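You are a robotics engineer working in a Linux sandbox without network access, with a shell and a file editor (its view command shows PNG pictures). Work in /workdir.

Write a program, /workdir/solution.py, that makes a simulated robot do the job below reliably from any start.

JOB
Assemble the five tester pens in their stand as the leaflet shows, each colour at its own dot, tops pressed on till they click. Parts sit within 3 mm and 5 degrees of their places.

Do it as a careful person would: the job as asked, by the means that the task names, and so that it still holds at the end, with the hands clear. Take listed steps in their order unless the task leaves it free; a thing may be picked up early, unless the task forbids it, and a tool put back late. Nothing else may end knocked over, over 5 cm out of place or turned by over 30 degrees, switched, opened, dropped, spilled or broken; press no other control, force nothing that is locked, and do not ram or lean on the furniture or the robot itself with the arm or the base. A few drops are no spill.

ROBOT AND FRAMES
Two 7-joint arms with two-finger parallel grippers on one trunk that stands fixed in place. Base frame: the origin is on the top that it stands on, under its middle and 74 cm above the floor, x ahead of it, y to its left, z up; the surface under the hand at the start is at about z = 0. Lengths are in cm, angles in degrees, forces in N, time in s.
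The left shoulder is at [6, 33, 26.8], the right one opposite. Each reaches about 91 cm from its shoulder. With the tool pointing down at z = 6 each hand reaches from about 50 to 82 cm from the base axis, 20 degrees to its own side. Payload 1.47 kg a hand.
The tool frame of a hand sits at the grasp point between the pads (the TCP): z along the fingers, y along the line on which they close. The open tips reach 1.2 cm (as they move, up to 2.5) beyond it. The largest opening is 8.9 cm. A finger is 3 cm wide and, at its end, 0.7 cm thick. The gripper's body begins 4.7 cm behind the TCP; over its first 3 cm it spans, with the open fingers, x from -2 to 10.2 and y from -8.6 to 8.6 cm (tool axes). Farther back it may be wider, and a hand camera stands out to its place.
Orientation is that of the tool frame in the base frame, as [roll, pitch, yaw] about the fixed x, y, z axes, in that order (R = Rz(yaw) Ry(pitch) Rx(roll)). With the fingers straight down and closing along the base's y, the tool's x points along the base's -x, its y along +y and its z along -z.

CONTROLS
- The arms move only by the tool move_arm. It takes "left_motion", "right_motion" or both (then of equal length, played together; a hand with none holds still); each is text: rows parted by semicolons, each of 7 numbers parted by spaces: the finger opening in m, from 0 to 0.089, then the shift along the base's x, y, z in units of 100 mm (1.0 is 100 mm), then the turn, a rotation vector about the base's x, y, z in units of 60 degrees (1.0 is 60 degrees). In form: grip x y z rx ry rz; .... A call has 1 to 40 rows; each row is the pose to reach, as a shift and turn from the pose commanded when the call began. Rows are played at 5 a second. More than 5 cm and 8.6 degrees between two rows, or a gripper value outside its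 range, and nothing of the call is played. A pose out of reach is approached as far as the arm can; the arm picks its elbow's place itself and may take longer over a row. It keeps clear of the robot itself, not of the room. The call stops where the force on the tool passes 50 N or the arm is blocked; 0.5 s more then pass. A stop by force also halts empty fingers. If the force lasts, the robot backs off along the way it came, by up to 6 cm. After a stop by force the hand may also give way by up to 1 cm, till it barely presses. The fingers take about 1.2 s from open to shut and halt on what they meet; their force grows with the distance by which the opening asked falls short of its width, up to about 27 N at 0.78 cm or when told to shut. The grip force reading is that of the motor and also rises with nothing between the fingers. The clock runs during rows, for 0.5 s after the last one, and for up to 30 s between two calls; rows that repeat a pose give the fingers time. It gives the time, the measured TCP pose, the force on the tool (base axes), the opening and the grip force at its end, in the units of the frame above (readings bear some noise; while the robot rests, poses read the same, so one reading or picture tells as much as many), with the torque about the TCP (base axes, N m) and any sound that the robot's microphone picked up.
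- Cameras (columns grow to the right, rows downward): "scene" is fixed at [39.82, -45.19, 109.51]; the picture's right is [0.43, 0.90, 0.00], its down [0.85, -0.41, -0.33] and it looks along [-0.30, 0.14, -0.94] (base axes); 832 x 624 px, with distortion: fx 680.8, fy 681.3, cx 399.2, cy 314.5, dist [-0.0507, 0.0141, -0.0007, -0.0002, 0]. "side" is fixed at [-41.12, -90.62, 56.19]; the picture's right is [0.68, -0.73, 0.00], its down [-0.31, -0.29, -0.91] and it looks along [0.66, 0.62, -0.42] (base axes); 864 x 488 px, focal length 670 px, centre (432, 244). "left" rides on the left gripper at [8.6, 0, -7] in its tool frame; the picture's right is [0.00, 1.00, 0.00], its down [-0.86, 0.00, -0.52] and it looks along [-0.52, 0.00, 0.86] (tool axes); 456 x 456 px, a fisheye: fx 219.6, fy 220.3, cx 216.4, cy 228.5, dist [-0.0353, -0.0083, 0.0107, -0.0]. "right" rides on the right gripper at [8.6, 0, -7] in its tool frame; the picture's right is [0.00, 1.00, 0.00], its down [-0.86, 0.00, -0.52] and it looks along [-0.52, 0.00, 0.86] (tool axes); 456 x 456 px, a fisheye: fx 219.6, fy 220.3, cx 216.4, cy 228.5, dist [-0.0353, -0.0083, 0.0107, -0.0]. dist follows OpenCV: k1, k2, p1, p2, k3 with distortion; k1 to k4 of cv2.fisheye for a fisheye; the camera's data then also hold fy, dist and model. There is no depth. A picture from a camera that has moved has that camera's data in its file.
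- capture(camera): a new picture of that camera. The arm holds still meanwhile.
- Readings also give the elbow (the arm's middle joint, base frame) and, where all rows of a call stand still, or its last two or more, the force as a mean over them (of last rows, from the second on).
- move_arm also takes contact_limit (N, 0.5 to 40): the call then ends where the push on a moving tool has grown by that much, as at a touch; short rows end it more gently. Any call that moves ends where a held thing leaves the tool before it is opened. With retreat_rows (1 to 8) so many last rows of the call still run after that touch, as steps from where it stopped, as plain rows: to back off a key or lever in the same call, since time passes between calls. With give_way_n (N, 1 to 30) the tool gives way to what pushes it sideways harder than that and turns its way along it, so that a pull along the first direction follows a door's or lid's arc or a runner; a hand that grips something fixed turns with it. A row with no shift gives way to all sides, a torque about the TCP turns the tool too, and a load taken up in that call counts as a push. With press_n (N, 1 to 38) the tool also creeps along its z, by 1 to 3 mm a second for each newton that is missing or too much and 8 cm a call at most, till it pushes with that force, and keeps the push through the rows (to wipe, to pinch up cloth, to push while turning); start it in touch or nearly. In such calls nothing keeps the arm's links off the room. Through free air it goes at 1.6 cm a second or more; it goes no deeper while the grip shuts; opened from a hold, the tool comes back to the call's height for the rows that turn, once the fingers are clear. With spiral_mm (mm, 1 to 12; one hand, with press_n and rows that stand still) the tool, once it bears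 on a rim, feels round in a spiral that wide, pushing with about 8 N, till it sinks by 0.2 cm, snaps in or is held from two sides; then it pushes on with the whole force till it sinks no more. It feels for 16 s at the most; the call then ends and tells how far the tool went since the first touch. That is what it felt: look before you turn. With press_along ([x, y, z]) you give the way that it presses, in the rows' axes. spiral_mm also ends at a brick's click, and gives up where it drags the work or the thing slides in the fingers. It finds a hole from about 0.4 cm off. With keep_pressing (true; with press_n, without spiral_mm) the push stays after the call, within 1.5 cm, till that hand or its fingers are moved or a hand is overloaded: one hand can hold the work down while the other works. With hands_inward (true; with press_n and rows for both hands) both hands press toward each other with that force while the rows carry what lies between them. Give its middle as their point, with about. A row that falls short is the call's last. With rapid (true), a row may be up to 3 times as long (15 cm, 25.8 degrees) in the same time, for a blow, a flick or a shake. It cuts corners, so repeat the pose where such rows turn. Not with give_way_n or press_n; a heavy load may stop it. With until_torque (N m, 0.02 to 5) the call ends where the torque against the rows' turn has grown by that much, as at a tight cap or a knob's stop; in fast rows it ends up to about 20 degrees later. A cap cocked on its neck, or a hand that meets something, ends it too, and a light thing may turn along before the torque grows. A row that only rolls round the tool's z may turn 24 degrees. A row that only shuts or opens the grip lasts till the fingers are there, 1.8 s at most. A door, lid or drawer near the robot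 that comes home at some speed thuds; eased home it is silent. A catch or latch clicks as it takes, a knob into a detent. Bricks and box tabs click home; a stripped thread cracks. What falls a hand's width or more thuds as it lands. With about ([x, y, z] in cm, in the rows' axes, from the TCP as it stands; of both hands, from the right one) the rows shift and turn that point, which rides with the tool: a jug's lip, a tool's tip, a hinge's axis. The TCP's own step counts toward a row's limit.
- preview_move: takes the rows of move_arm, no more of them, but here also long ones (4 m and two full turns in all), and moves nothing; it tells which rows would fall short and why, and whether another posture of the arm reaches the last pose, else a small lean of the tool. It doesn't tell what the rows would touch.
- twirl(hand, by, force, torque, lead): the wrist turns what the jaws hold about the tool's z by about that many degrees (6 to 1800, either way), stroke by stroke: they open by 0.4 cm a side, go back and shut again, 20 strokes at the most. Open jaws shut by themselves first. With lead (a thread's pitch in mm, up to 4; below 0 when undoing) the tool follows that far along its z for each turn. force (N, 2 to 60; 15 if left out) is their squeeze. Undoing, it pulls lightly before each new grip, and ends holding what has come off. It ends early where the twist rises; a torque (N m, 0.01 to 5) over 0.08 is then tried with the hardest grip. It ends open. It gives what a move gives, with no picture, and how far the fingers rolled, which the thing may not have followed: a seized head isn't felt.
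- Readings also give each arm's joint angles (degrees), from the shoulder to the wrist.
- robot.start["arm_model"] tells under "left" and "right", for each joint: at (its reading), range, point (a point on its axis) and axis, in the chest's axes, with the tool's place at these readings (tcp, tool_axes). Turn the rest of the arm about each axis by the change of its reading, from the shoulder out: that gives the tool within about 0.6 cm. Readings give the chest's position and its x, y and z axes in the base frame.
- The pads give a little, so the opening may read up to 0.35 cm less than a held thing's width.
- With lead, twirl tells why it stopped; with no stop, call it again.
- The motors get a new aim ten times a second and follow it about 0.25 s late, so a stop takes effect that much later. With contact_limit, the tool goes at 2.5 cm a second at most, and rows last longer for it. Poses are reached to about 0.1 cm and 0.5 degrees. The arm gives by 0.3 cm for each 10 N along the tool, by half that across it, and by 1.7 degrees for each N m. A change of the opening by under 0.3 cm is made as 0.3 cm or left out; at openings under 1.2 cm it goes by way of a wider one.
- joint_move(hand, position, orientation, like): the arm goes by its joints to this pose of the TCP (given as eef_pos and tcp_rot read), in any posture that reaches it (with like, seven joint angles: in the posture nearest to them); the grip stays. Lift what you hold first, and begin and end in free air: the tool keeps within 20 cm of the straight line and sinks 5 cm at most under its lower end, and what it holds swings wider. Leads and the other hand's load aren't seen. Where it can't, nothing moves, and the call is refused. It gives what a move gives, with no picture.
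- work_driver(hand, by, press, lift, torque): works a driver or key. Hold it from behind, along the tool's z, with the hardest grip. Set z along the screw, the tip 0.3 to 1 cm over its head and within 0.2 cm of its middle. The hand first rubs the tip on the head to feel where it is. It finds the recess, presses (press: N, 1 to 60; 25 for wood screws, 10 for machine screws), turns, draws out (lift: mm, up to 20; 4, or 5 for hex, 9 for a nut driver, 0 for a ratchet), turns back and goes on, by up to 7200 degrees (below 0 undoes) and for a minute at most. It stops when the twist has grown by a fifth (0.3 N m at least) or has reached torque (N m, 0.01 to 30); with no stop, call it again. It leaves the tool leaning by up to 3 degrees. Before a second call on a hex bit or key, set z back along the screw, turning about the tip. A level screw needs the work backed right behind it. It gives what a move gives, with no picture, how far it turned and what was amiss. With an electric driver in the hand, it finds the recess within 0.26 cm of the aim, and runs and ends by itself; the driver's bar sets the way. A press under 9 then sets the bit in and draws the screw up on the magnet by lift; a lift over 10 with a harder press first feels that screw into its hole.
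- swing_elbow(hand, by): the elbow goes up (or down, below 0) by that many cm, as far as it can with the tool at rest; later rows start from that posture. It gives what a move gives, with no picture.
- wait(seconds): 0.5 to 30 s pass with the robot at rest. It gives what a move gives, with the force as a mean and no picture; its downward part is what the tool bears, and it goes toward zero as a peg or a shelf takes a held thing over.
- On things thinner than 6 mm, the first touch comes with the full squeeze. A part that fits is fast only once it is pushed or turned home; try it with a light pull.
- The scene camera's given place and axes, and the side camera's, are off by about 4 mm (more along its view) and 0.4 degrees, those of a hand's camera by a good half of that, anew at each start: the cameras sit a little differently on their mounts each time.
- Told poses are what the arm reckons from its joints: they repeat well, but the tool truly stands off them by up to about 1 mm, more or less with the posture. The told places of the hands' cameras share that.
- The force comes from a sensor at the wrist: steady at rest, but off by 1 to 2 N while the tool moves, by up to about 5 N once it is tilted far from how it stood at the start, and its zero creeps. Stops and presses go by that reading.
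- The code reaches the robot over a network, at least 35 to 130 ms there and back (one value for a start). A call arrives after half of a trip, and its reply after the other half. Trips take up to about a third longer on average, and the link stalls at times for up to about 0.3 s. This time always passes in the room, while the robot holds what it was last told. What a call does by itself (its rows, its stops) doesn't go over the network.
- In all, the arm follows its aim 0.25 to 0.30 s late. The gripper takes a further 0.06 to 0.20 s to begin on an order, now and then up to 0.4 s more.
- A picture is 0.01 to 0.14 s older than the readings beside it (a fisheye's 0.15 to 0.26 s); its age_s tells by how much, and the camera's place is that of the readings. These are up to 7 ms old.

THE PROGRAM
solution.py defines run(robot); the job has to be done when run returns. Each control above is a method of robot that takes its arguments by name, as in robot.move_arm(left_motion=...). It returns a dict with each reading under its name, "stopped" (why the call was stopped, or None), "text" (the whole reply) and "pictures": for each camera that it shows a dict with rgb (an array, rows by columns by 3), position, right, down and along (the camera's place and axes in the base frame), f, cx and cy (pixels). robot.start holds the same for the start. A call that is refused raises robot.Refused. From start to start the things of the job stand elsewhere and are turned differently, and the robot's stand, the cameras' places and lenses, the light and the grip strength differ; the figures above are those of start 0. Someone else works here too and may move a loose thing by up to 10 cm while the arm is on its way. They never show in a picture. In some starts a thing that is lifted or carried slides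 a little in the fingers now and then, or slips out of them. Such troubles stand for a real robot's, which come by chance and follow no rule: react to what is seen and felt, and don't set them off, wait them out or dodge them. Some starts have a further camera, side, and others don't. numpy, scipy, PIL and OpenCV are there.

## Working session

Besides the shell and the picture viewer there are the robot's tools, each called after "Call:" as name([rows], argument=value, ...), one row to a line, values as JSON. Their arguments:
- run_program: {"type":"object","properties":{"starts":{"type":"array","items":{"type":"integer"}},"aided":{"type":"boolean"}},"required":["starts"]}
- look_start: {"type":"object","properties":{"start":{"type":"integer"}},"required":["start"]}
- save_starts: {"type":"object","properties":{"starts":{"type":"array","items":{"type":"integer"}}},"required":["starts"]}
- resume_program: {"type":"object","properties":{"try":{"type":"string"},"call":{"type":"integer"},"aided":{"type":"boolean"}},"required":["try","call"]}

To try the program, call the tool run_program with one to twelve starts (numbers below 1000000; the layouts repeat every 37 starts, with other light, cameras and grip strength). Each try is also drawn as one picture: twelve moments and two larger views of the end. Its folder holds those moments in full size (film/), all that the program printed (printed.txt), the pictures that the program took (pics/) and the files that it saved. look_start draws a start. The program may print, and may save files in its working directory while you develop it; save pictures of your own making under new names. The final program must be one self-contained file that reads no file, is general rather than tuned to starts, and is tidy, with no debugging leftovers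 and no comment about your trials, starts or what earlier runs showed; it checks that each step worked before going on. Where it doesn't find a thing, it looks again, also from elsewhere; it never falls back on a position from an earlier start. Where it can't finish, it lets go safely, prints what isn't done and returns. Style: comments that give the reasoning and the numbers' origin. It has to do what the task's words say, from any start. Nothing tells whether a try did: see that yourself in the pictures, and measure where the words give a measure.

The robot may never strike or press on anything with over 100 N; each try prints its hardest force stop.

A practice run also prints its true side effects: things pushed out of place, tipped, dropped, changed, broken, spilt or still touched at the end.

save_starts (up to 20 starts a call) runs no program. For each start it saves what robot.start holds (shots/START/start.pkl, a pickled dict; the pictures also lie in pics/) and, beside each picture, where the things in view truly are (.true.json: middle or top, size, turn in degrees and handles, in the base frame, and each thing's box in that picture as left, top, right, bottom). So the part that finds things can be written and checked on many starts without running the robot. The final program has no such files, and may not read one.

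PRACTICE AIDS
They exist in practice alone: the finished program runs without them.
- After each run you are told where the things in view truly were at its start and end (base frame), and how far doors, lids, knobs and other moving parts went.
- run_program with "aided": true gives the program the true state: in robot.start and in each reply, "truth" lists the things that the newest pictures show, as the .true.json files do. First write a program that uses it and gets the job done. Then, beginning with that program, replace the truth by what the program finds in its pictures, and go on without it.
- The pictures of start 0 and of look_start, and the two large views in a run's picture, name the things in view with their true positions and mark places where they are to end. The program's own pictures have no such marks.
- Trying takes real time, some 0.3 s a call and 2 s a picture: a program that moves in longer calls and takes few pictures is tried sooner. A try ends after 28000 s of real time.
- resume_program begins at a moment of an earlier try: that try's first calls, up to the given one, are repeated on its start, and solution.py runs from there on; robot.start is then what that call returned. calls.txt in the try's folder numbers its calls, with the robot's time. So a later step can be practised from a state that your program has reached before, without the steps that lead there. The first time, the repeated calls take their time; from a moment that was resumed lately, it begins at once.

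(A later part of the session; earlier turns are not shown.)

```bash
cd /workdir && cat src/30_motion.py src/40_parts.py src/45_kit.py
```

```text
# ---------------------------------------------------------------- moving

class Trouble(Exception):
    """A step did not work out; the caller may look again and retry."""


class Balls:
    def __init__(self, centres, radii):
        self.centres, self.radii = centres, radii

    def distance(self, points):
        squared = (np.einsum('...i,...i', points, points)[..., None] - 2 * points @ self.centres.T
                   + np.einsum('ki,ki->k', self.centres, self.centres))
        return (np.sqrt(np.maximum(squared, 0)) - self.radii).min(-1)


class Hand:
    """One arm with its gripper and camera. `readings` is shared by both hands; `held` is the part in the fingers,
    in the tool frame."""

    # Resting posture: drawn back over its own foot with the hand 65 cm up, above the other arm's work.
    REST = np.array([15.0, -45.0, 0.0, 105.0, 0.0, 40.0, 0.0])

    def __init__(self, robot, side, readings):
        self.robot, self.side, self.readings = robot, side, readings
        self.arm = Arm(robot.start['arm_model'][side], np.array(robot.start['chest position']))
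        self.opening = min(readings[side + '_width'], 8.9)
        self.held, self.grip, self.other = None, 0, None
        self.mount, self.white = np.zeros(6), np.ones(3)
        self.random, self.heard = np.random.default_rng(0), ''

    position = property(lambda self: np.array(self.readings[self.side + '_eef_pos']))
    R = property(lambda self: Rotation.from_euler('xyz', self.readings[self.side + '_tcp_rot'], True).as_matrix())
    q = property(lambda self: np.array(self.readings[self.side + '_joint angles']))
    width = property(lambda self: self.readings[self.side + '_width'])
    parked = property(lambda self: np.abs(self.q - self.REST).max() < 12)
    load = property(lambda self: self.held.in_room(self.position, self.R))

    def shape(self):
        """Balls that cover the gripper and what it carries."""
        return np.vstack([hand_balls(max(self.opening, self.width))] + ([self.held.balls()] if self.held else []))

    def as_solid(self, q):
        centres, radii = self.arm.body(q, hand_balls(self.opening))
        return Balls(centres[0], radii)

    def gaps(self, q, on_tool, solids, other_q=None):
        """The least gap to the things around, the mast, the other arm and itself, for each posture. The robot
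        halts some way off its own body, so those gaps count as less."""
        centres, radii = self.arm.body(q, on_tool)
        other = self.other.as_solid(self.other.q if other_q is None else other_q)
        free = np.count_nonzero(self.arm.link <= 1)
        around, body = (clearance(these, centres[:, free:], radii[free:]) for these in (solids, MAST + [other]))
        return np.min([around, body - 1.5, self.arm.own_gap(centres, radii)], 0)

    def shift(self, shift, twist=np.zeros(3), step=2.5, rest=1, **options):
        """Goes straight by `shift` in rows of `step` cm (6 degrees at most) and stands for `rest` rows."""
        count = int(np.clip(np.ceil(max(np.linalg.norm(shift) / step, np.linalg.norm(twist) / 6)), 1, 40 - rest))
        shares = np.minimum(np.arange(1, count + rest + 1) / count, 1)
        rows = '; '.join(' '.join('%.5f' % v for v in [self.opening / 100, *(shift * s / 10), *(twist * s / 60)])
                         for s in shares)
        reply = self.robot.move_arm(**{self.side + '_motion': rows}, **options)
        self.readings.update(reply)
        self.heard += ' '.join(line for line in reply['text'].splitlines() if line.startswith('heard'))
        return reply

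    def reach(self, position, R, **options):
        """A straight move through free air, which has to arrive."""
        twist = Rotation.from_matrix(R @ self.R.T).as_rotvec(degrees=True)
        reply = self.shift(position - self.position, twist * (np.linalg.norm(twist) > 0.3), **options)
        if reply['stopped'] or np.linalg.norm(self.position - position) > 0.5 or angle_between(self.R, R) > 2.5:
            raise Trouble('the %s hand was stopped short' % self.side)

    def aim(self, point, target):
        """Brings a point of the tool frame to the target. Joint friction leaves each move about 0.05 cm off,
        so smaller errors are not worth a further move."""
        for _ in range(3):
            error = target - self.position - self.R @ point
            if np.linalg.norm(error[:2]) < 0.06 and abs(error[2]) < 0.15:
                break
            self.shift(error * (1 if np.linalg.norm(error) > 0.2 else 0.8), step=1.5)

    def set_opening(self, opening):
        if abs(opening - self.opening) > 0.05:
            self.opening = opening
            self.shift(np.zeros(3), rest=3)

    def look(self):
        """A picture is up to 0.26 s old, so the arm first has to stand still."""
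        self.robot.wait(seconds=0.5)
        picture = self.robot.capture(camera=self.side)['pictures'][self.side]
        return View(picture, gripper_outline(self.position, self.R, self.width), self.mount, self.white)

    def route(self, goal, solids, detour):
        """Postures from here to the goal whose straight joint moves keep clear: a lazily checked road map.
        It also goes round singular postures, where the robot refuses joint moves."""
        start, shape = self.q, self.shape()
        need = min(2.2, self.gaps(np.array([start, goal]), shape, solids).min() - 0.3)
        agility = min(3.5, 0.85 * self.arm.agility(np.array([start, goal])).min())
        weight = np.array([1.5, 1.5, 1, 1.2, 0.6, 0.6, 0.4])

        def fit(q):
            return ((self.gaps(q, shape, solids) > need) & (self.arm.agility(q) > agility)
                    & (self.arm.slack(q) > -0.5) & (self.arm.pose(q)[0][:, 0] > -15))

        def passable(a, b):
            count = int(np.abs((b - a) * weight).sum() / 3) + 2
            return fit(a + np.linspace(0, 1, count + 2)[1:-1, None] * (b - a)).all()

        if not detour and passable(start, goal):
            return [goal]
        for spread, count in ((12, 60), (35, 150), (70, 300)):
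            share = np.clip(self.random.uniform(-0.3, 1.3, (3 * count, 1)), 0, 1)
            noise = self.random.normal(0, spread, (3 * count, 7)) * self.random.uniform(0.2, 1, (3 * count, 1))
            nodes = np.clip(start + share * (goal - start) + noise, self.arm.low + 5, self.arm.high - 5)
            nodes = np.vstack([start, goal, nodes[self.gaps(nodes, shape, solids) > need + 1][:count]])
            # Each stop costs as much as 25 degrees, so few long legs are preferred.
            cost = np.linalg.norm((nodes[:, None] - nodes) * weight, axis=-1)
            cost = cost * (1 + cost / 400) + 25
            cost[0, 1] = cost[1, 0] = np.inf
            passed = set()
            for _ in range(3 * count):
                before = dijkstra(cost, indices=0, return_predecessors=True)[1]
                if before[1] < 0:
                    break
                path = [1]
                while path[-1] != 0:
                    path.append(before[path[-1]])
                for a, b in zip(path, path[1:]):
                    if (a, b) not in passed and not passable(nodes[a], nodes[b]):
                        cost[a, b] = cost[b, a] = np.inf
                        break
                    passed.add((a, b))
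                else:
                    return list(nodes[path[-2::-1]])
        raise Trouble('no free way for the %s arm' % self.side)

    def travel(self, goal, solids):
        """Moves by the joints along a planned route, in legs so short that the arm takes them straight.
        Where a leg is refused or ends in another posture, a new route with shorter legs is planned from there."""
        for attempt, longest in enumerate((45, 25, 15, 15, 45)):
            nodes = [self.q] + self.route(goal, solids, detour=attempt > 1)
            legs = [a + share * (b - a) for a, b in zip(nodes, nodes[1:]) for share in np.linspace(
                0, 1, 1 + int(np.ceil(np.abs((b - a) * [1, 1, 1, 1, 0.8, 0.8, 0.5]).max() / longest - 0.01)))[1:]]
            if all(self.joint_step(q) for q in legs):
                return
        raise Trouble('the %s arm did not arrive' % self.side)

    def joint_step(self, q):
        position, R = (v[0] for v in self.arm.pose(q))
        try:
            reply = self.robot.joint_move(hand=self.side, position=position.tolist(), like=q.tolist(),
                                          orientation=Rotation.from_matrix(R).as_euler('xyz', True).tolist())
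        except self.robot.Refused:
            return False
        self.readings.update(reply)
        if reply['stopped']:
            raise Trouble('the %s arm was stopped on its way' % self.side)
        return np.abs(self.q - q).max() < 20

    def postures(self, stations, R, on_tool, solids, seeds):
        """Postures for several tool poses, each to be taken through its stations (poses x stations x 3).

        Gives for each pose and seed the posture at the first station and a cost (inf where it won't do).
        Room to the joint limits matters: near one the controller throws the elbow about to get further.
        """
        arm, count = self.arm, len(R)
        stations, R = np.repeat(stations, seeds, 0), np.repeat(R, seeds, 0)
        wrist = stations[:, -1] - 25 * R[:, :, 2] - arm.points[0]
        toward = arm.mirror * np.degrees(np.arctan2(wrist[:, 1], wrist[:, 0]))
        q = self.random.normal([0, -10, 0, 125, 0, 60, 0], [30, 20, 0, 15, 60, 35, 110], (len(R), 7))
        q[:, 2] = -q[:, 0]
        q[:, 0] += toward
        q[::seeds] = self.q
        q, cost = np.clip(q, arm.low + 10, arm.high - 10), np.zeros(len(R))
        live = np.arange(len(R))
        for k in range(stations.shape[1] - 1, -1, -1):
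            last = k == stations.shape[1] - 1
            found, reached = arm.solve(stations[live, k], R[live], q[live], 30 if last else 8)
            good = reached & (arm.slack(found) > 4) & (last | (np.abs(found - q[live]).max(1) < 35))
            live, found = live[good], found[good]
            if not len(live):
                break
            gap, agility = self.gaps(found, on_tool, solids, self.REST), arm.agility(found)
            strain = (np.maximum(0, 1 - arm.slack(found) / 25) ** 2 * 3 + np.maximum(0, 1 - gap / 5) ** 2 * 3
                      + np.maximum(0, 1 - agility / 8) ** 2 * 3 + np.maximum(0, np.abs(found[:, 1]) - 60) / 60)
            q[live], cost[live] = found, np.maximum(cost[live], strain)
            live = live[(gap > 0.8) & (agility > 3)]
            if not len(live):
                break
        result = np.full(len(R), np.inf)
        result[live] = cost[live]
        return q.reshape(count, seeds, 7), result.reshape(count, seeds)
# ---------------------------------------------------------------- the parts

COLOURS = ('black', 'blue', 'red', 'green', 'orange')
# Each part as cylinders (from, to, radius) along its axis, counted from the end that points down in the pen.
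# The last one is white or clear, the others have the pen's colour. All sizes are measured in rectified pictures.
SHAPES = {'barrel': ((0, 1.0, 0.35), (1.0, 2.0, 0.48), (2.0, 5.7, 0.62), (5.7, 11.8, 0.58)),
          'refill': ((0.6, 9.0, 0.23), (9.0, 10.5, 0.3)),
          'top': ((0, 0.8, 0.4), (0.8, 2.8, 0.65), (2.8, 3.6, 0.43))}


class Part:
    def __init__(self, kind, colour, tip, axis):
        self.kind, self.colour, self.tip, self.axis = kind, colour, np.asarray(tip, float), unit(axis)
        self.length, self.radius = SHAPES[kind][-1][1], max(r for _, _, r in SHAPES[kind])

    key = property(lambda self: (self.kind, self.colour))
    name = property(lambda self: '%s %s' % (self.colour, self.kind))
    centre = property(lambda self: self.at(self.length / 2))
    upright = property(lambda self: self.axis[2] > 0.9)

    def at(self, along):
        return self.tip + np.multiply.outer(along, self.axis)

    def placed(self, tip, axis):
        return Part(self.kind, self.colour, tip, axis)

    def in_tool(self, position, R):
        return self.placed((self.tip - position) @ R, self.axis @ R)

    def in_room(self, position, R):
        return self.placed(position + R @ self.tip, R @ self.axis)

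    def moved(self, change, pivot, axes=np.eye(3)):
        """Shifted, and turned about the pivot, by six figures (cm and degrees) in the given axes."""
        R = Rotation.from_rotvec(axes @ change[3:], degrees=True).as_matrix()
        return self.placed(pivot + R @ (self.tip - pivot) + axes @ change[:3], R @ self.axis)

    def solids(self):
        return [Rod(self.at(a), self.at(b), r) for a, b, r in SHAPES[self.kind]]

    def outline(self):
        """Points round a lying part as it is seen from above, counted from its middle."""
        aside = unit(np.cross(UP, self.axis))
        return np.array([self.at(s) + k * r * aside for a, b, r in SHAPES[self.kind] for s in np.linspace(a, b, 5)
                         for k in (-1, 1)]) - self.centre

    def balls(self):
        along = np.linspace(0.3, self.length - 0.3, int(self.length) + 2)
        return np.column_stack([self.at(along), np.full(len(along), self.radius + 0.1)])
# ---------------------------------------------------------------- the kit

# The stand, from the middle of its top: five holes and, 2.8 cm beside them, five coloured dots.
ROW = np.arange(2, -3, -1) * 4.2
HOLES, DOTS = (np.array([(x, y, 0) for y in ROW]) for x in (0.8, -2.0))
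DISCS, DISC_RADIUS = np.vstack([HOLES, DOTS]), 0.67
STAND = np.array([7.0, 23.0, 5.0])
# The board, from the middle of its top, with the wooden pieces on it (middle, size): the tops' rack, the refills'
# block and the barrels' two rails.
BOARD = np.array([18.0, 77.0, 0.9])
WOOD = (((-4.25, -26, 0.8), (3.5, 21, 1.6)), ((3.75, -26, 2.1), (3.5, 21, 4.2)),
        ((-3.0, 26, 0.8), (1.2, 21, 1.6)), ((3.5, 26, 0.8), (1.2, 21, 1.6)))
# Where the middle one of five parts is kept on the board: its tip and its axis.
KEPT = {'barrel': ((-5.8, 26, 1.8), (1, 0, 0)), 'refill': ((3.75, -26, 0.4), UP), 'top': ((-4.25, -26, 0.8), UP)}
# Height over the stand's top of each fitted part's tip, and of the rim that it goes through.
SEAT = {'barrel': -4.4, 'refill': -4.3, 'top': 6.6}
RIM = {'barrel': 0.0, 'refill': 7.4, 'top': 7.4}


class Surroundings:
    """What may stand around the free zones: nothing steeper than 2 in 1, nor higher than the leaflet (27 cm)."""

    def __init__(self, *zones):
        self.zones = [Rod([6, y, -200], [6, y, 200], 16) for y in (-33, 33)] + list(zones)

    def distance(self, points):
        outside = np.min([zone.distance(points) for zone in self.zones], 0)
        return np.maximum(points[..., 2] - 27, (points[..., 2] - 2 * outside) / np.sqrt(5))


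def wall(direction, distance):
    """Everything beyond that distance along a level direction."""
    return Box(np.multiply(direction, distance + 100), tool_axes(UP, direction), [200, 600, 600])


class Kit:
    """Where the board and the stand are. `order` names the colour of each dot."""

    def __init__(self, board, stand, order):
        self.board, self.stand, self.order = board, stand, order

    table = property(lambda self: wall_below(self.board.origin[2] - BOARD[2]))
    plate = property(lambda self: self.board.box(-BOARD[2] / 2 * UP, BOARD))
    holder = property(lambda self: self.stand.box(-STAND[2] / 2 * UP, STAND))
    wood = property(lambda self: [self.board.box(*piece) for piece in WOOD])
    walls = property(lambda self: [self.holder] + self.wood)
    solids = property(lambda self: [self.table, self.plate] + self.walls)

    def hole(self, colour):
        return self.stand.at(HOLES[self.order.index(colour)])

    def fitted(self, kind, colour):
        return Part(kind, colour, self.hole(colour) + SEAT[kind] * UP, UP)

    def slots(self, kind, colour):
        tip, axis = KEPT[kind]
        return [Part(kind, colour, self.board.at(np.add(tip, [0, y, 0])), self.board.axes @ axis) for y in ROW]

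    def spots(self):
        """Flat places to lay a part on: on the table at the board's ends and on the robot's side, and between the
        emptied rails."""
        spots = self.board.at(np.array([(x, y, 0) for x in (-3, 5) for y in (-42.5, 42.5)]
                                       + [(-13.5, y, 0) for y in range(-32, 33, 16)] + [(0.25, 22, 0), (0.25, 30, 0)]))
        return spots[clearance(FEET + MAST, spots[:, None], 0) > 8]

    def floor(self, points):
        """The height of what a lying part rests on at these points; on the rails that is their notches."""
        height = np.full(points.shape[:-1], self.board.origin[2] - BOARD[2])
        for box, notch in zip([self.plate] + self.walls, (0, 0, 0, 0, 0.4, 0.4)):
            over = (np.abs((points - box.centre) @ box.axes) < box.half)[..., :2].all(-1)
            height = np.where(over, np.maximum(height, box.centre[2] + box.half[2] - notch), height)
        return height

    def lying(self, kind, colour, middle, yaw):
        """The part as it comes to rest there: at the slope that brings its middle lowest."""
        part = Part(kind, colour, middle, heading(yaw))
        along, radius = np.array([(s, r) for a, b, r in SHAPES[kind] for s in np.linspace(a + 0.15, b - 0.15, 7)]).T
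        along -= part.length / 2
        slopes = np.radians(np.arange(-30, 31))[:, None]
        # A step too high to lean on is a wall, and the part's end only seems to be over it.
        floor, level = self.floor(part.at(along)), self.floor(part.tip)
        floor[floor > level + 0.3 * part.length] = level
        heights = (floor + radius * np.cos(slopes) - along * np.sin(slopes)).max(1)
        best = np.argmin(heights + 0.02 * np.abs(slopes[:, 0]))
        axis = part.axis * np.cos(slopes[best]) + UP * np.sin(slopes[best])
        return part.placed([*middle[:2], heights[best]] - axis * part.length / 2, axis)

    def keep_out(self):
        """The arms stay low only over the board and toward the robot, as the leaflet and other work stand close
        to it. They also keep from the wall behind the table and from the doorway beyond its left end."""
        x, y, _ = self.board.origin
        return [Surroundings(self.board.box([-40.5, 0, 0], [100, 99, 400])), wall([1, 0, 0], x + 36),
                Box([x + 46, y + 111, 0], np.eye(3), [100, 100, 400]), wall([0, 1, 0], 62)]


def wall_below(height):
    return Box([0, 0, height - 5], np.eye(3), [400, 400, 10])
```

```bash
cd /workdir && cat src/50_holds.py src/70_bench.py
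```

```text
# ---------------------------------------------------------------- ways to hold a part

# Holds with the pads on the part's sides, from which it can be fitted. The fingers lean from square to its axis
# (0 degrees) toward its upper end (90); their leading corner lies `along` the axis and `depth` past it. A lying
# part has to be stood up, and a lean near 45 shares that quarter turn between taking and fitting.
# Each row: lean, along, depth, cost (how much less sure it is than the best).
SQUARE = {('barrel', False): ((40, 6.9, 1.1, 0), (35, 6.5, 1.0, 0.1), (30, 7.3, 1.0, 0.1), (40, 11.3, 1.2, 0.5),
                              (40, 7.0, 0.48, 2), (25, 7.4, 0.48, 2), (10, 7.7, 0.48, 2)),
          ('barrel', True): ((90, 9.6, 1.5, 0), (70, 10.0, 1.1, 0.5), (50, 10.6, 1.1, 1)),
          ('refill', False): ((30, 10.2, 0.22, 0), (15, 10.4, 0.22, 0), (0, 11.5, 0.22, 0)),
          ('refill', True): ((90, 9.1, 1.5, 0), (70, 9.5, 1.0, 0.7), (50, 9.9, 0.9, 1.5)),
          ('top', False): ((30, 2.5, 0.55, 0), (38, 2.3, 0.55, 0.2), (45, 2.3, 0.55, 0.5), (22, 2.8, 0.55, 0.2),
                           (0, 3.9, 0.55, 0.3)),
          ('top', True): ((90, 1.4, 1.5, 0), (75, 1.9, 1.1, 0.5), (60, 2.4, 1.1, 1))}
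# Gaps below the first figure rule a pose out; the second covers what seeing and moving are commonly off by.
LEAST_GAP, GOOD_GAP = 0.12, 0.4
# Among lying parts the fingers come down to 0.1 cm over the floor. Leaning ones need less room there.
FLOOR_GAP = 0.1
LEANS = np.outer((1, -1), (0.1, 10, 18, 25, 32, 40)).ravel()


class Hold:
    """A tool pose at a part, with the opening to come with and the one at which the fingers should meet it.
    Holds of one `style` have the part in the same place in the hand."""

    def __init__(self, part, position, R, opening, width, cost, style=None):
        self.part, self.position, self.R = part, position, R
        self.opening, self.width, self.cost, self.style = opening, width, cost, style

    held = property(lambda self: self.part.in_tool(self.position, self.R))

    def following(self, part):
        """The same hold on the part as it is seen to lie now."""
        swing = turn(UP, bearing(part.axis) - bearing(self.part.axis))
        position = part.centre + swing @ (self.position - self.part.centre)
        return Hold(part, position, swing @ self.R, self.opening, self.width, self.cost, self.style)

    def resembles(self, other):
        """Within 1.5 cm and 25 degrees."""
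        return np.linalg.norm(self.position - other.position) < 1.5 and np.sum(self.R * other.R) > 2.81


def square_holds(part):
    width = 2 * part.radius
    if part.upright:
        normals = [unit(np.cross(part.axis, heading(a))) for a in range(0, 360, 15)]
    else:
        normals = [unit(UP - part.axis * part.axis[2])]
    holds = []
    for (lean, along, depth, cost), flip in itertools.product(SQUARE[part.kind, part.upright], (1, -1)):
        c, s = np.cos(np.radians(lean)), np.sin(np.radians(lean))
        for normal in normals:
            R = tool_axes(-c * normal - s * part.axis, flip * (c * part.axis - s * normal))
            position = part.at(along) - depth * normal - R @ [1.5 * flip, 0, finger_reach(width)]
            holds.append(Hold(part, position, R, width + 1.0, width, cost, (lean, along, flip)))
    return holds


def on_corner(corner, yaw, lean, opening):
    """Tool poses with the fingers' low corners about these points, leaning by `lean` toward the heading `yaw`.
    A negative lean does the same with the hand turned half round."""
    side = np.where(np.signbit(lean), -1, 1)[:, None]
    c, s = np.cos(np.radians(lean))[:, None], np.abs(np.sin(np.radians(lean)))[:, None]
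    z, x = -c * UP - s * heading(yaw), side * (c * heading(yaw) - s * UP)
    return corner - 1.5 * side * x - finger_reach(opening)[:, None] * z, np.stack([x, np.cross(z, x), z], -1)


def on_pad(along, lean, height):
    """How far inside a leaning pad's edges a point lies, at this height over its low corner and this far along
    the way it leans."""
    lean = np.radians(np.abs(lean))
    return np.minimum(along + np.minimum(height / np.tan(lean), 3 * np.cos(lean)), height * np.tan(lean) - along)


def loose_holds(part):
    """Holds that are only good for lifting a lying part out of a corner. The fingers may close at any slant to
    its axis: it then turns between the pads until they meet its sides, or it is held from end to end."""
    yaw, lean, middle = (v.ravel() for v in np.meshgrid(np.arange(0, 360, 5), LEANS, np.arange(-3, 1, 0.1)))
    along, across = heading(yaw) @ part.outline().T + middle[:, None], heading(yaw + 90) @ part.outline().T
    slant = np.degrees(np.arcsin(np.abs(heading(yaw + 90) @ part.axis).clip(0, 1)))
    depth = part.radius - FLOOR_GAP
    inside, centred = on_pad(along, lean[:, None], depth), on_pad(middle, lean, depth)
    # Its middle should meet the pads, the more so the more it has to turn. At a steep slant both far corners must too.
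    corners = np.minimum(*(np.where(v > v.max(1, keepdims=True) - 0.12, inside, -1).max(1) for v in (across, -across)))
    margin = np.where(slant > 40, np.minimum(corners, centred), centred + 0.5 - slant / 45)
    passed = on_pad(along, lean[:, None], 2 * depth) > -0.3
    low, high = np.where(passed, across, 0).min(1), np.where(passed, across, 0).max(1)
    width = np.where(slant > 70, high - low, 2 * part.radius)
    corner = part.centre + heading(yaw + 90) * (low + high)[:, None] / 2 - heading(yaw) * middle[:, None] - depth * UP
    position, R = on_corner(corner, yaw, lean, width)
    cost = np.abs(lean) / 40 + np.minimum(slant / 45, 0.3 + (90 - slant) / 30) + 3 * np.maximum(0, 0.9 - margin)
    return [Hold(part, position[k], R[k], high[k] - low[k] + 0.7, width[k], cost[k], (yaw[k] // 30, lean[k]))
            for k in np.nonzero(margin > 0.3)[0]]


def pad_pushes(point, way, depth):
    """Tool poses that push along the way with one finger's pad, whose low corner is `depth` under the point.
    The other finger goes ahead: beyond what is pushed or, with the hand tilted back, over it."""
    holds = []
    for (opening, tilt), side in itertools.product(((8.5, 14), (5.0, 24), (8.5, 0), (5.5, 0), (5.5, -20)), (90, -90)):
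        lean, middle = (v.ravel() for v in np.meshgrid(LEANS, np.arange(-3, 1, 0.15)))
        yaw, lifted = np.full(len(lean), bearing(way) + side), turn(np.cross(way, UP), tilt)
        position, R = on_corner(unit(way) * opening / 2, yaw, lean, np.full(len(lean), opening))
        corner = point - heading(yaw) * middle[:, None] + (0.7 * np.sin(np.radians(max(tilt, 0))) - depth) * UP
        margin = on_pad(middle, lean, depth)
        cost = np.abs(lean) / 40 + abs(tilt) / 30 + 2 * np.maximum(0, 1.2 - margin)
        holds += [Hold(None, corner[k] + lifted @ position[k], lifted @ R[k], opening, opening, cost[k],
                       (opening, tilt, side, lean[k])) for k in np.nonzero(margin > 0.2)[0]]
    return holds


def gripper_gaps(positions, R, openings, widths, solids):
    """The least gap from the gripper to the solids, as it comes down from above and closes, for each pose."""
    finger = np.vstack([FINGER_POINTS, KNUCKLE_BALLS])
    tips = finger[finger[:, 2] == 0]
    palm = PALM_BALLS + [0, 0, 0, 0.4]
    gaps, live = np.full(len(R), 9.0), np.arange(len(R))
    for shape, opening, rise in ((tips, openings, 0), (tips, widths, 0), (palm, None, 0), (finger, openings, 0),
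                                 (finger, widths, 0), (finger, openings, 1.5), (finger, openings, 4), (palm, None, 4)):
        if not len(live):
            break
        balls = shape if opening is None else both_fingers(shape, opening[live])
        points = placed(balls, positions[live] + rise * UP, R[live])
        middle = points.mean((0, 1))
        span = np.linalg.norm(points - middle, axis=-1).max() + balls[..., 3].max()
        near = [solid for solid in solids if solid.distance(middle) < span + 1]
        gaps[live] = np.minimum(gaps[live], clearance(near, points, balls[..., 3]))
        live = live[gaps[live] > LEAST_GAP]
    return gaps


def clear_holds(holds, solids, shifts=(0,)):
    """Those of the holds that keep clear of the solids at each of the shifts, the narrow ones at a higher cost,
    best first."""
    if not holds:
        return []
    positions, *rest = (np.array([getattr(hold, name) for hold in holds])
                        for name in ('position', 'R', 'opening', 'width'))
    gaps = np.min([gripper_gaps(positions + shift, *rest, solids + FEET) for shift in shifts], 0)
    for hold, gap in zip(holds, gaps):
        hold.cost += 8 * max(0, GOOD_GAP - gap) + 0.5 * max(0, 1 - gap)
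    return sorted((hold for hold, gap in zip(holds, gaps) if gap > LEAST_GAP), key=lambda hold: hold.cost)


def by_style(holds):
    styles = {}
    for hold in holds:
        styles.setdefault(hold.style, []).append(hold)
    return list(styles.values())


def standing_holds(held, tip, width):
    """Tool poses that stand the held part (tool frame) upright with its tip there, one for each 6 degrees."""
    part = held.placed(tip, UP)
    own = tool_axes(held.axis, [0, 1, 0])
    turns = [tool_axes(UP, heading(a)) @ own.T for a in range(0, 360, 6)]
    return [Hold(part, tip - R @ held.tip, R, width + 0.8, width, 0) for R in turns]


def lying_holds(held, R, kit, spot, width):
    """Tool poses that lay the held part flat on the spot, tilted as by R, one for each 15 degrees."""
    holds = []
    for turned in (turn(UP, a) @ R for a in range(0, 360, 15)):
        part = kit.lying(*held.key, spot, bearing(turned @ held.axis))
        if abs(part.axis[2]) < 0.05:
            holds.append(Hold(part, part.centre - turned @ held.centre, turned, width + 1.0, width, 0))
    return holds
# ---------------------------------------------------------------- knowing where things are

# Scores (see likeness) of parts that are there run from 0.55 up; shadows and holes stay below 0.45.
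FOUND, SURELY_FOUND = 0.48, 0.7
# Until the kit is found the arms keep high, and within the room that they start in.
UNSEEN_ROOM = [Surroundings(), wall([1, 0, 0], 55), Box([68, 92, 0], np.eye(3), [100, 100, 400]), wall([0, 1, 0], 62)]
# Places along the board over which the right and the left hand look.
BOARD_ENDS = (-17, -27, -38), (21, 31)
PARTS = list(itertools.product(SHAPES, COLOURS))


def pen(colour):
    return [(kind, colour) for kind in SHAPES]


class Bench:
    """The kit and the parts as last seen, and the looking that keeps them up to date. Parts go by (kind, colour).
    `unsure` are those to look at closely before reaching for them, `upright` the pens that were stood straight,
    and `doubtful` says that the whole board needs another look."""

    def __init__(self, robot):
        readings = dict(robot.start)
        self.hands = left, right = [Hand(robot, side, readings) for side in ('left', 'right')]
        left.other, right.other = right, left
        self.kit, self.stand_on_board, self.parts, self.last_seen, self.doubtful = None, None, {}, {}, False
        self.fitted, self.unsure, self.upright = set(), set(), set()

    def things(self, *but):
        """What stands on the board and the table, without the given parts."""
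        return self.kit.walls + [solid for key, part in self.parts.items() if key not in but for solid in part.solids()]

    def obstacles(self, *but):
        return [self.kit.table, self.kit.plate] + self.things(*but) + self.kit.keep_out() if self.kit else UNSEEN_ROOM

    def around(self, part, *but):
        """The obstacles for fingers at this part. What it lies on counts as 0.35 cm lower, as that height is well
        known and the fingertips have to come close to it."""
        floor = 0 if part.upright else part.centre[2] - part.radius + 0.2
        return [Box(solid.centre - 0.35 * UP, solid.axes, 2 * solid.half)
                if isinstance(solid, Box) and solid.centre[2] + solid.half[2] < floor else solid
                for solid in self.obstacles(*but)]

    def lying_near(self, point, reach):
        return [key for key, part in self.parts.items()
                if not part.upright and np.linalg.norm((part.centre - point)[:2]) < reach]

    def go(self, hand, q):
        """One arm works at a time, while the other rests."""
        if not hand.other.parked:
            hand.other.travel(Hand.REST, self.obstacles())
        hand.travel(q, self.obstacles())

    def look_at(self, points, distance, direction=-UP, hands=None, unlike=()):
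        """A view of the points along about that direction, if possible with the hand that is at work and with the
        tool turned unlike the given orientations. They show clear of the fingers, above the picture's middle."""
        points, sight = np.atleast_2d(points), tool_axes([-0.3, 0, 0.95], [1, 0, 0])
        swerves = [np.zeros(3)], [0.35 * heading(a) for a in range(0, 360, 90)]
        for hand, swerve in itertools.product(hands or sorted(self.hands, key=lambda hand: hand.parked), swerves):
            directions = np.repeat(unit(unit(direction) + swerve), 24, 0)
            R = np.array([tool_axes(d, heading(15 * k) + 1e-3 * UP) @ sight.T for k, d in enumerate(directions)])
            eyes = points.mean(0) - distance * directions
            q, cost = hand.postures((eyes - R @ CAMERA_PLACE)[:, None], R, hand.shape() + [0, 0, 0, 1.5],
                                    self.obstacles(), 8)
            hidden = np.array([sum(solid.hides(points, eye).sum() for solid in self.kit.walls) if self.kit else 0
                               for eye in eyes])
            novelty = np.array([min([90] + [angle_between(r, u) for u in unlike]) for r in R])
            cost = cost + np.linalg.norm(q - hand.q, axis=-1) / 150 + (hidden - novelty / 30)[:, None]
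            if np.isfinite(cost.min()):
                self.go(hand, q[np.unravel_index(cost.argmin(), cost.shape)])
                return [hand.look()]
        return []

    def look_along(self, places):
        return [view for y in places for view in self.look_at(self.kit.board.at(np.array([-0.5, y, 0])), 24)]

    def find_kit(self, hand):
        views = []
        for x, y in ((28, -14), (28, 4), (20, -26), (20, 14), (36, -6)):
            views += self.look_at(np.array([x, y, 0]), 44, hands=[hand])
            stand = len(views) > 1 and find_stand(views, [28, -5, BOARD[2] + STAND[2]], 28)
            if stand:
                hand.white = stand_white(views, stand)
                board = find_board([view.retuned(hand.mount, hand.white) for view in views], stand)
                if board:
                    self.kit = Kit(board, stand, None)
                    return
        raise Trouble('the stand and its board are not to be seen')

    def tune(self, hand):
        """Calibrates the hand's camera on the stand, from above and from both ends with the tool turned each time."""
        views, turns = [], []
        for direction in ([0, 0, -1], [0, 0.6, -1], [0, -0.6, -1], [0, 0, -1], [0.4, 0.3, -1], [-0.4, -0.3, -1]):
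            views += self.look_at(self.kit.stand.origin + 0.1 * UP, 20, direction, [hand], turns)
            turns.append(hand.R)
            found = len(views) >= 4 and calibrate(views, self.kit.stand)
            if found:
                hand.mount, self.kit.stand = found
                hand.white = stand_white(views, self.kit.stand)
                return [view.retuned(hand.mount, hand.white) for view in views]
        raise Trouble('the %s camera could not be calibrated' % hand.side)

    def survey(self):
        for hand in self.hands:
            if hand.position[2] < 33:
                hand.shift((33 - hand.position[2]) * UP)
        self.find_kit(self.hands[1])
        # The tall refills have to be avoided before it is known which is which.
        self.parts = {('refill', colour): self.kit.slots('refill', colour)[k] for k, colour in enumerate(COLOURS)}
        above, views, heights = [], [], []
        for hand, end in zip(self.hands[::-1], BOARD_ENDS):
            above += self.tune(hand)
            heights.append(self.kit.stand.origin[2])
            views += self.look_along(end)
        self.kit.board.origin[2] = np.mean(heights) - STAND[2]
        self.kit.order = [COLOURS[k] for k in dot_colours(above, self.kit.stand).argmax(1)]
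        if len(set(self.kit.order)) < 5 or refine_board(views + above, self.kit) < 200:
            raise Trouble('the kit does not look as the leaflet shows it')
        self.parts, self.stand_on_board = {}, self.kit.stand
        self.update(views, PARTS)

    def review(self):
        """Looks over the whole board again. It slides at a push of some 5 N, and takes the stand along."""
        self.find_stand_again()
        views = self.look_along(BOARD_ENDS[1][::-1] + (0,) + BOARD_ENDS[0])
        board, before = self.kit.board, self.stand_on_board
        swing = self.kit.stand.yaw - before.yaw
        origin = self.kit.stand.origin + turn(UP, swing) @ (board.origin - before.origin)
        kits = [Kit(guess, self.kit.stand, self.kit.order) for guess in (board, Place(origin, board.yaw + swing))]
        self.kit = max(kits, key=lambda kit: refine_board(views, kit))
        self.update(views, [key for key in PARTS if key not in self.fitted])
        self.stand_on_board, self.doubtful = self.kit.stand, False

    def update(self, views, keys):
        """Looks for these parts where they were, then in their slots, then anywhere in view. The best matches
        claim their places first. A part is forgotten when its place shows without it."""
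        solids, found = self.things(*keys), []

        def fits(guesses):
            return [settle(views, part, self.kit, solids) for part in guesses
                    if (likeness(views, part, solids) or 0) > 0.15]

        for key in keys:
            before = self.parts.get(key)
            if not views or before and likeness(views, before, solids) is None:
                continue
            if before:
                self.last_seen[key] = self.parts.pop(key).centre
            own = fits([before] if before else [])
            for guess in (lambda: self.kit.slots(*key), lambda: lying_guesses(views, *key, self.kit)):
                if not any(score > (FOUND if part.upright else SURELY_FOUND) for score, part in own):
                    own += fits(guess())
            found += own
        for score, part in sorted(found, key=lambda match: -match[0]):
            taken = [solid for other in self.parts.values() for solid in other.solids()]
            spine = part.at(np.linspace(0.2, 0.8, 7) * part.length)
            if score > FOUND and part.key not in self.parts and clearance(taken, spine, 0) > 0:
                self.parts[part.key] = part
                if part.kind == 'top' and not part.upright:
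                    self.unsure.add(part.key)

    def search(self, key):
        """Looks where the part was last and then all along the board, from above and from both sides."""
        board = self.kit.board
        near = self.last_seen.get(key, board.at(np.array(KEPT[key[0]][0])))
        spots = sorted((board.at(np.array([0, y, 0])) for y in range(-42, 43, 14)),
                       key=lambda spot: np.linalg.norm(spot - near))
        for lean, spot in itertools.product((0, 0.5, -0.4), [near * [1, 1, 0]] + spots):
            self.update(self.look_at(spot + 6 * lean * board.axes[:, 0], 26, lean * board.axes[:, 0] - UP), [key])
            if key in self.parts:
                return
        raise Trouble('the %s %s is not to be seen' % key[::-1])

    def inspect(self, key):
        """Makes sure of a part's place. Which way round a top lies shows reliably only from about 18 cm."""
        for _ in range(3):
            if key not in self.parts:
                self.search(key)
            part = self.parts[key]
            spine = part.at(np.array([0.1, 0.5, 0.9]) * part.length)
            distance, direction = (24, 0.4 * self.kit.board.axes[:, 1] - UP) if part.upright else (18, -UP)
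            self.update(self.look_at(spine, distance, direction), [key])
            if key in self.parts and np.linalg.norm(self.parts[key].centre - part.centre) < 3:
                self.unsure.discard(key)
                return
        raise Trouble('the %s does not show plainly' % part.name)

    def glance(self, hand, part):
        """The part's exact place as seen from just above it, where the arm's own errors cancel out; None if the
        picture says that it is gone. A thin or standing part scores low from so near."""
        views, solids = [hand.look()], self.things(part.key)
        seen = fit_part(views, part, solids, (0.12, 0.12, 0, 0, 0, 0) if part.upright else (0.2, 0.2, 0, 0, 0, 3))
        score = likeness(views, seen, solids)
        if score is None:
            return part
        there = score > (0.18 if part.upright or part.kind == 'refill' else 0.42)
        return seen if there and np.linalg.norm(seen.centre - part.centre) < 0.6 else None

    def stand_from_all_sides(self):
        """Views of the pens, each set right by the stand that it shows, which takes out the arm's own errors."""
        views, middle = [], self.kit.stand.origin + 5 * UP
        for direction in ([0.7, 0.15, -1], [0, -0.3, -1], [-0.6, 0.15, -1]):
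            for view in self.look_at(middle, 21, self.kit.stand.axes @ direction):
                stand = self.stand_in(view)
                if self.unmoved(stand):
                    view.place = view.place + self.kit.stand.origin - stand.origin
                    views.append(view)
        return views

    def off_seat(self, key, views):
        """How far a fitted part shows off its seat, or None where it doesn't show there."""
        seat, solids = self.kit.fitted(*key), self.things(*pen(key[1]))
        fits = [fit_part(views, seat.placed(seat.tip + rise * UP, UP), solids, (0.3, 0.3, 0.3, 0, 0, 0))
                for rise in (0, 1.2, 2.4)]
        scores = [likeness(views, fit, solids) or 0 for fit in fits]
        return fits[np.argmax(scores)].tip - seat.tip if max(scores) > 0.4 else None

    def stand_in(self, view):
        solids = self.things()[1:] + [solid for hand in self.hands if hand.held for solid in hand.load.solids()]
        return locate_stand(view, self.kit, self.kit.stand, solids)

    def unmoved(self, stand):
        """Places found by one arm differ by up to 0.25 cm from posture to posture."""
        return stand and np.linalg.norm(stand.at(HOLES) - self.kit.stand.at(HOLES), axis=1).max() < 0.35

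    def find_stand_again(self, hands=None):
        """Whether the stand has moved. Its place stays as it is if a view bears it out, else is the mean of three."""
        before, found = self.kit.stand, []
        for direction in ([0.3, 0, -1], [0.3, 0.5, -1], [0.3, -0.5, -1], [0, 0, -1], [0, 0.5, -1], [0, -0.5, -1]):
            for view in self.look_at(before.origin + 0.1 * UP, 26, before.axes @ direction, hands):
                stand = self.stand_in(view) or locate_stand(view, self.kit, find_stand([view], before.origin, 12), ())
                if self.unmoved(stand):
                    return False
                found += [stand] if stand else []
            if len(found) == 3:
                break
        if not found:
            raise Trouble('the stand is not to be seen')
        self.kit.stand = Place(np.mean([stand.origin for stand in found], 0),
                               bearing(sum(stand.axes[:, 0] for stand in found)))
        self.parts.update({key: self.kit.fitted(*key) for key in self.fitted})
        self.doubtful, self.upright = True, set()
        return True
```

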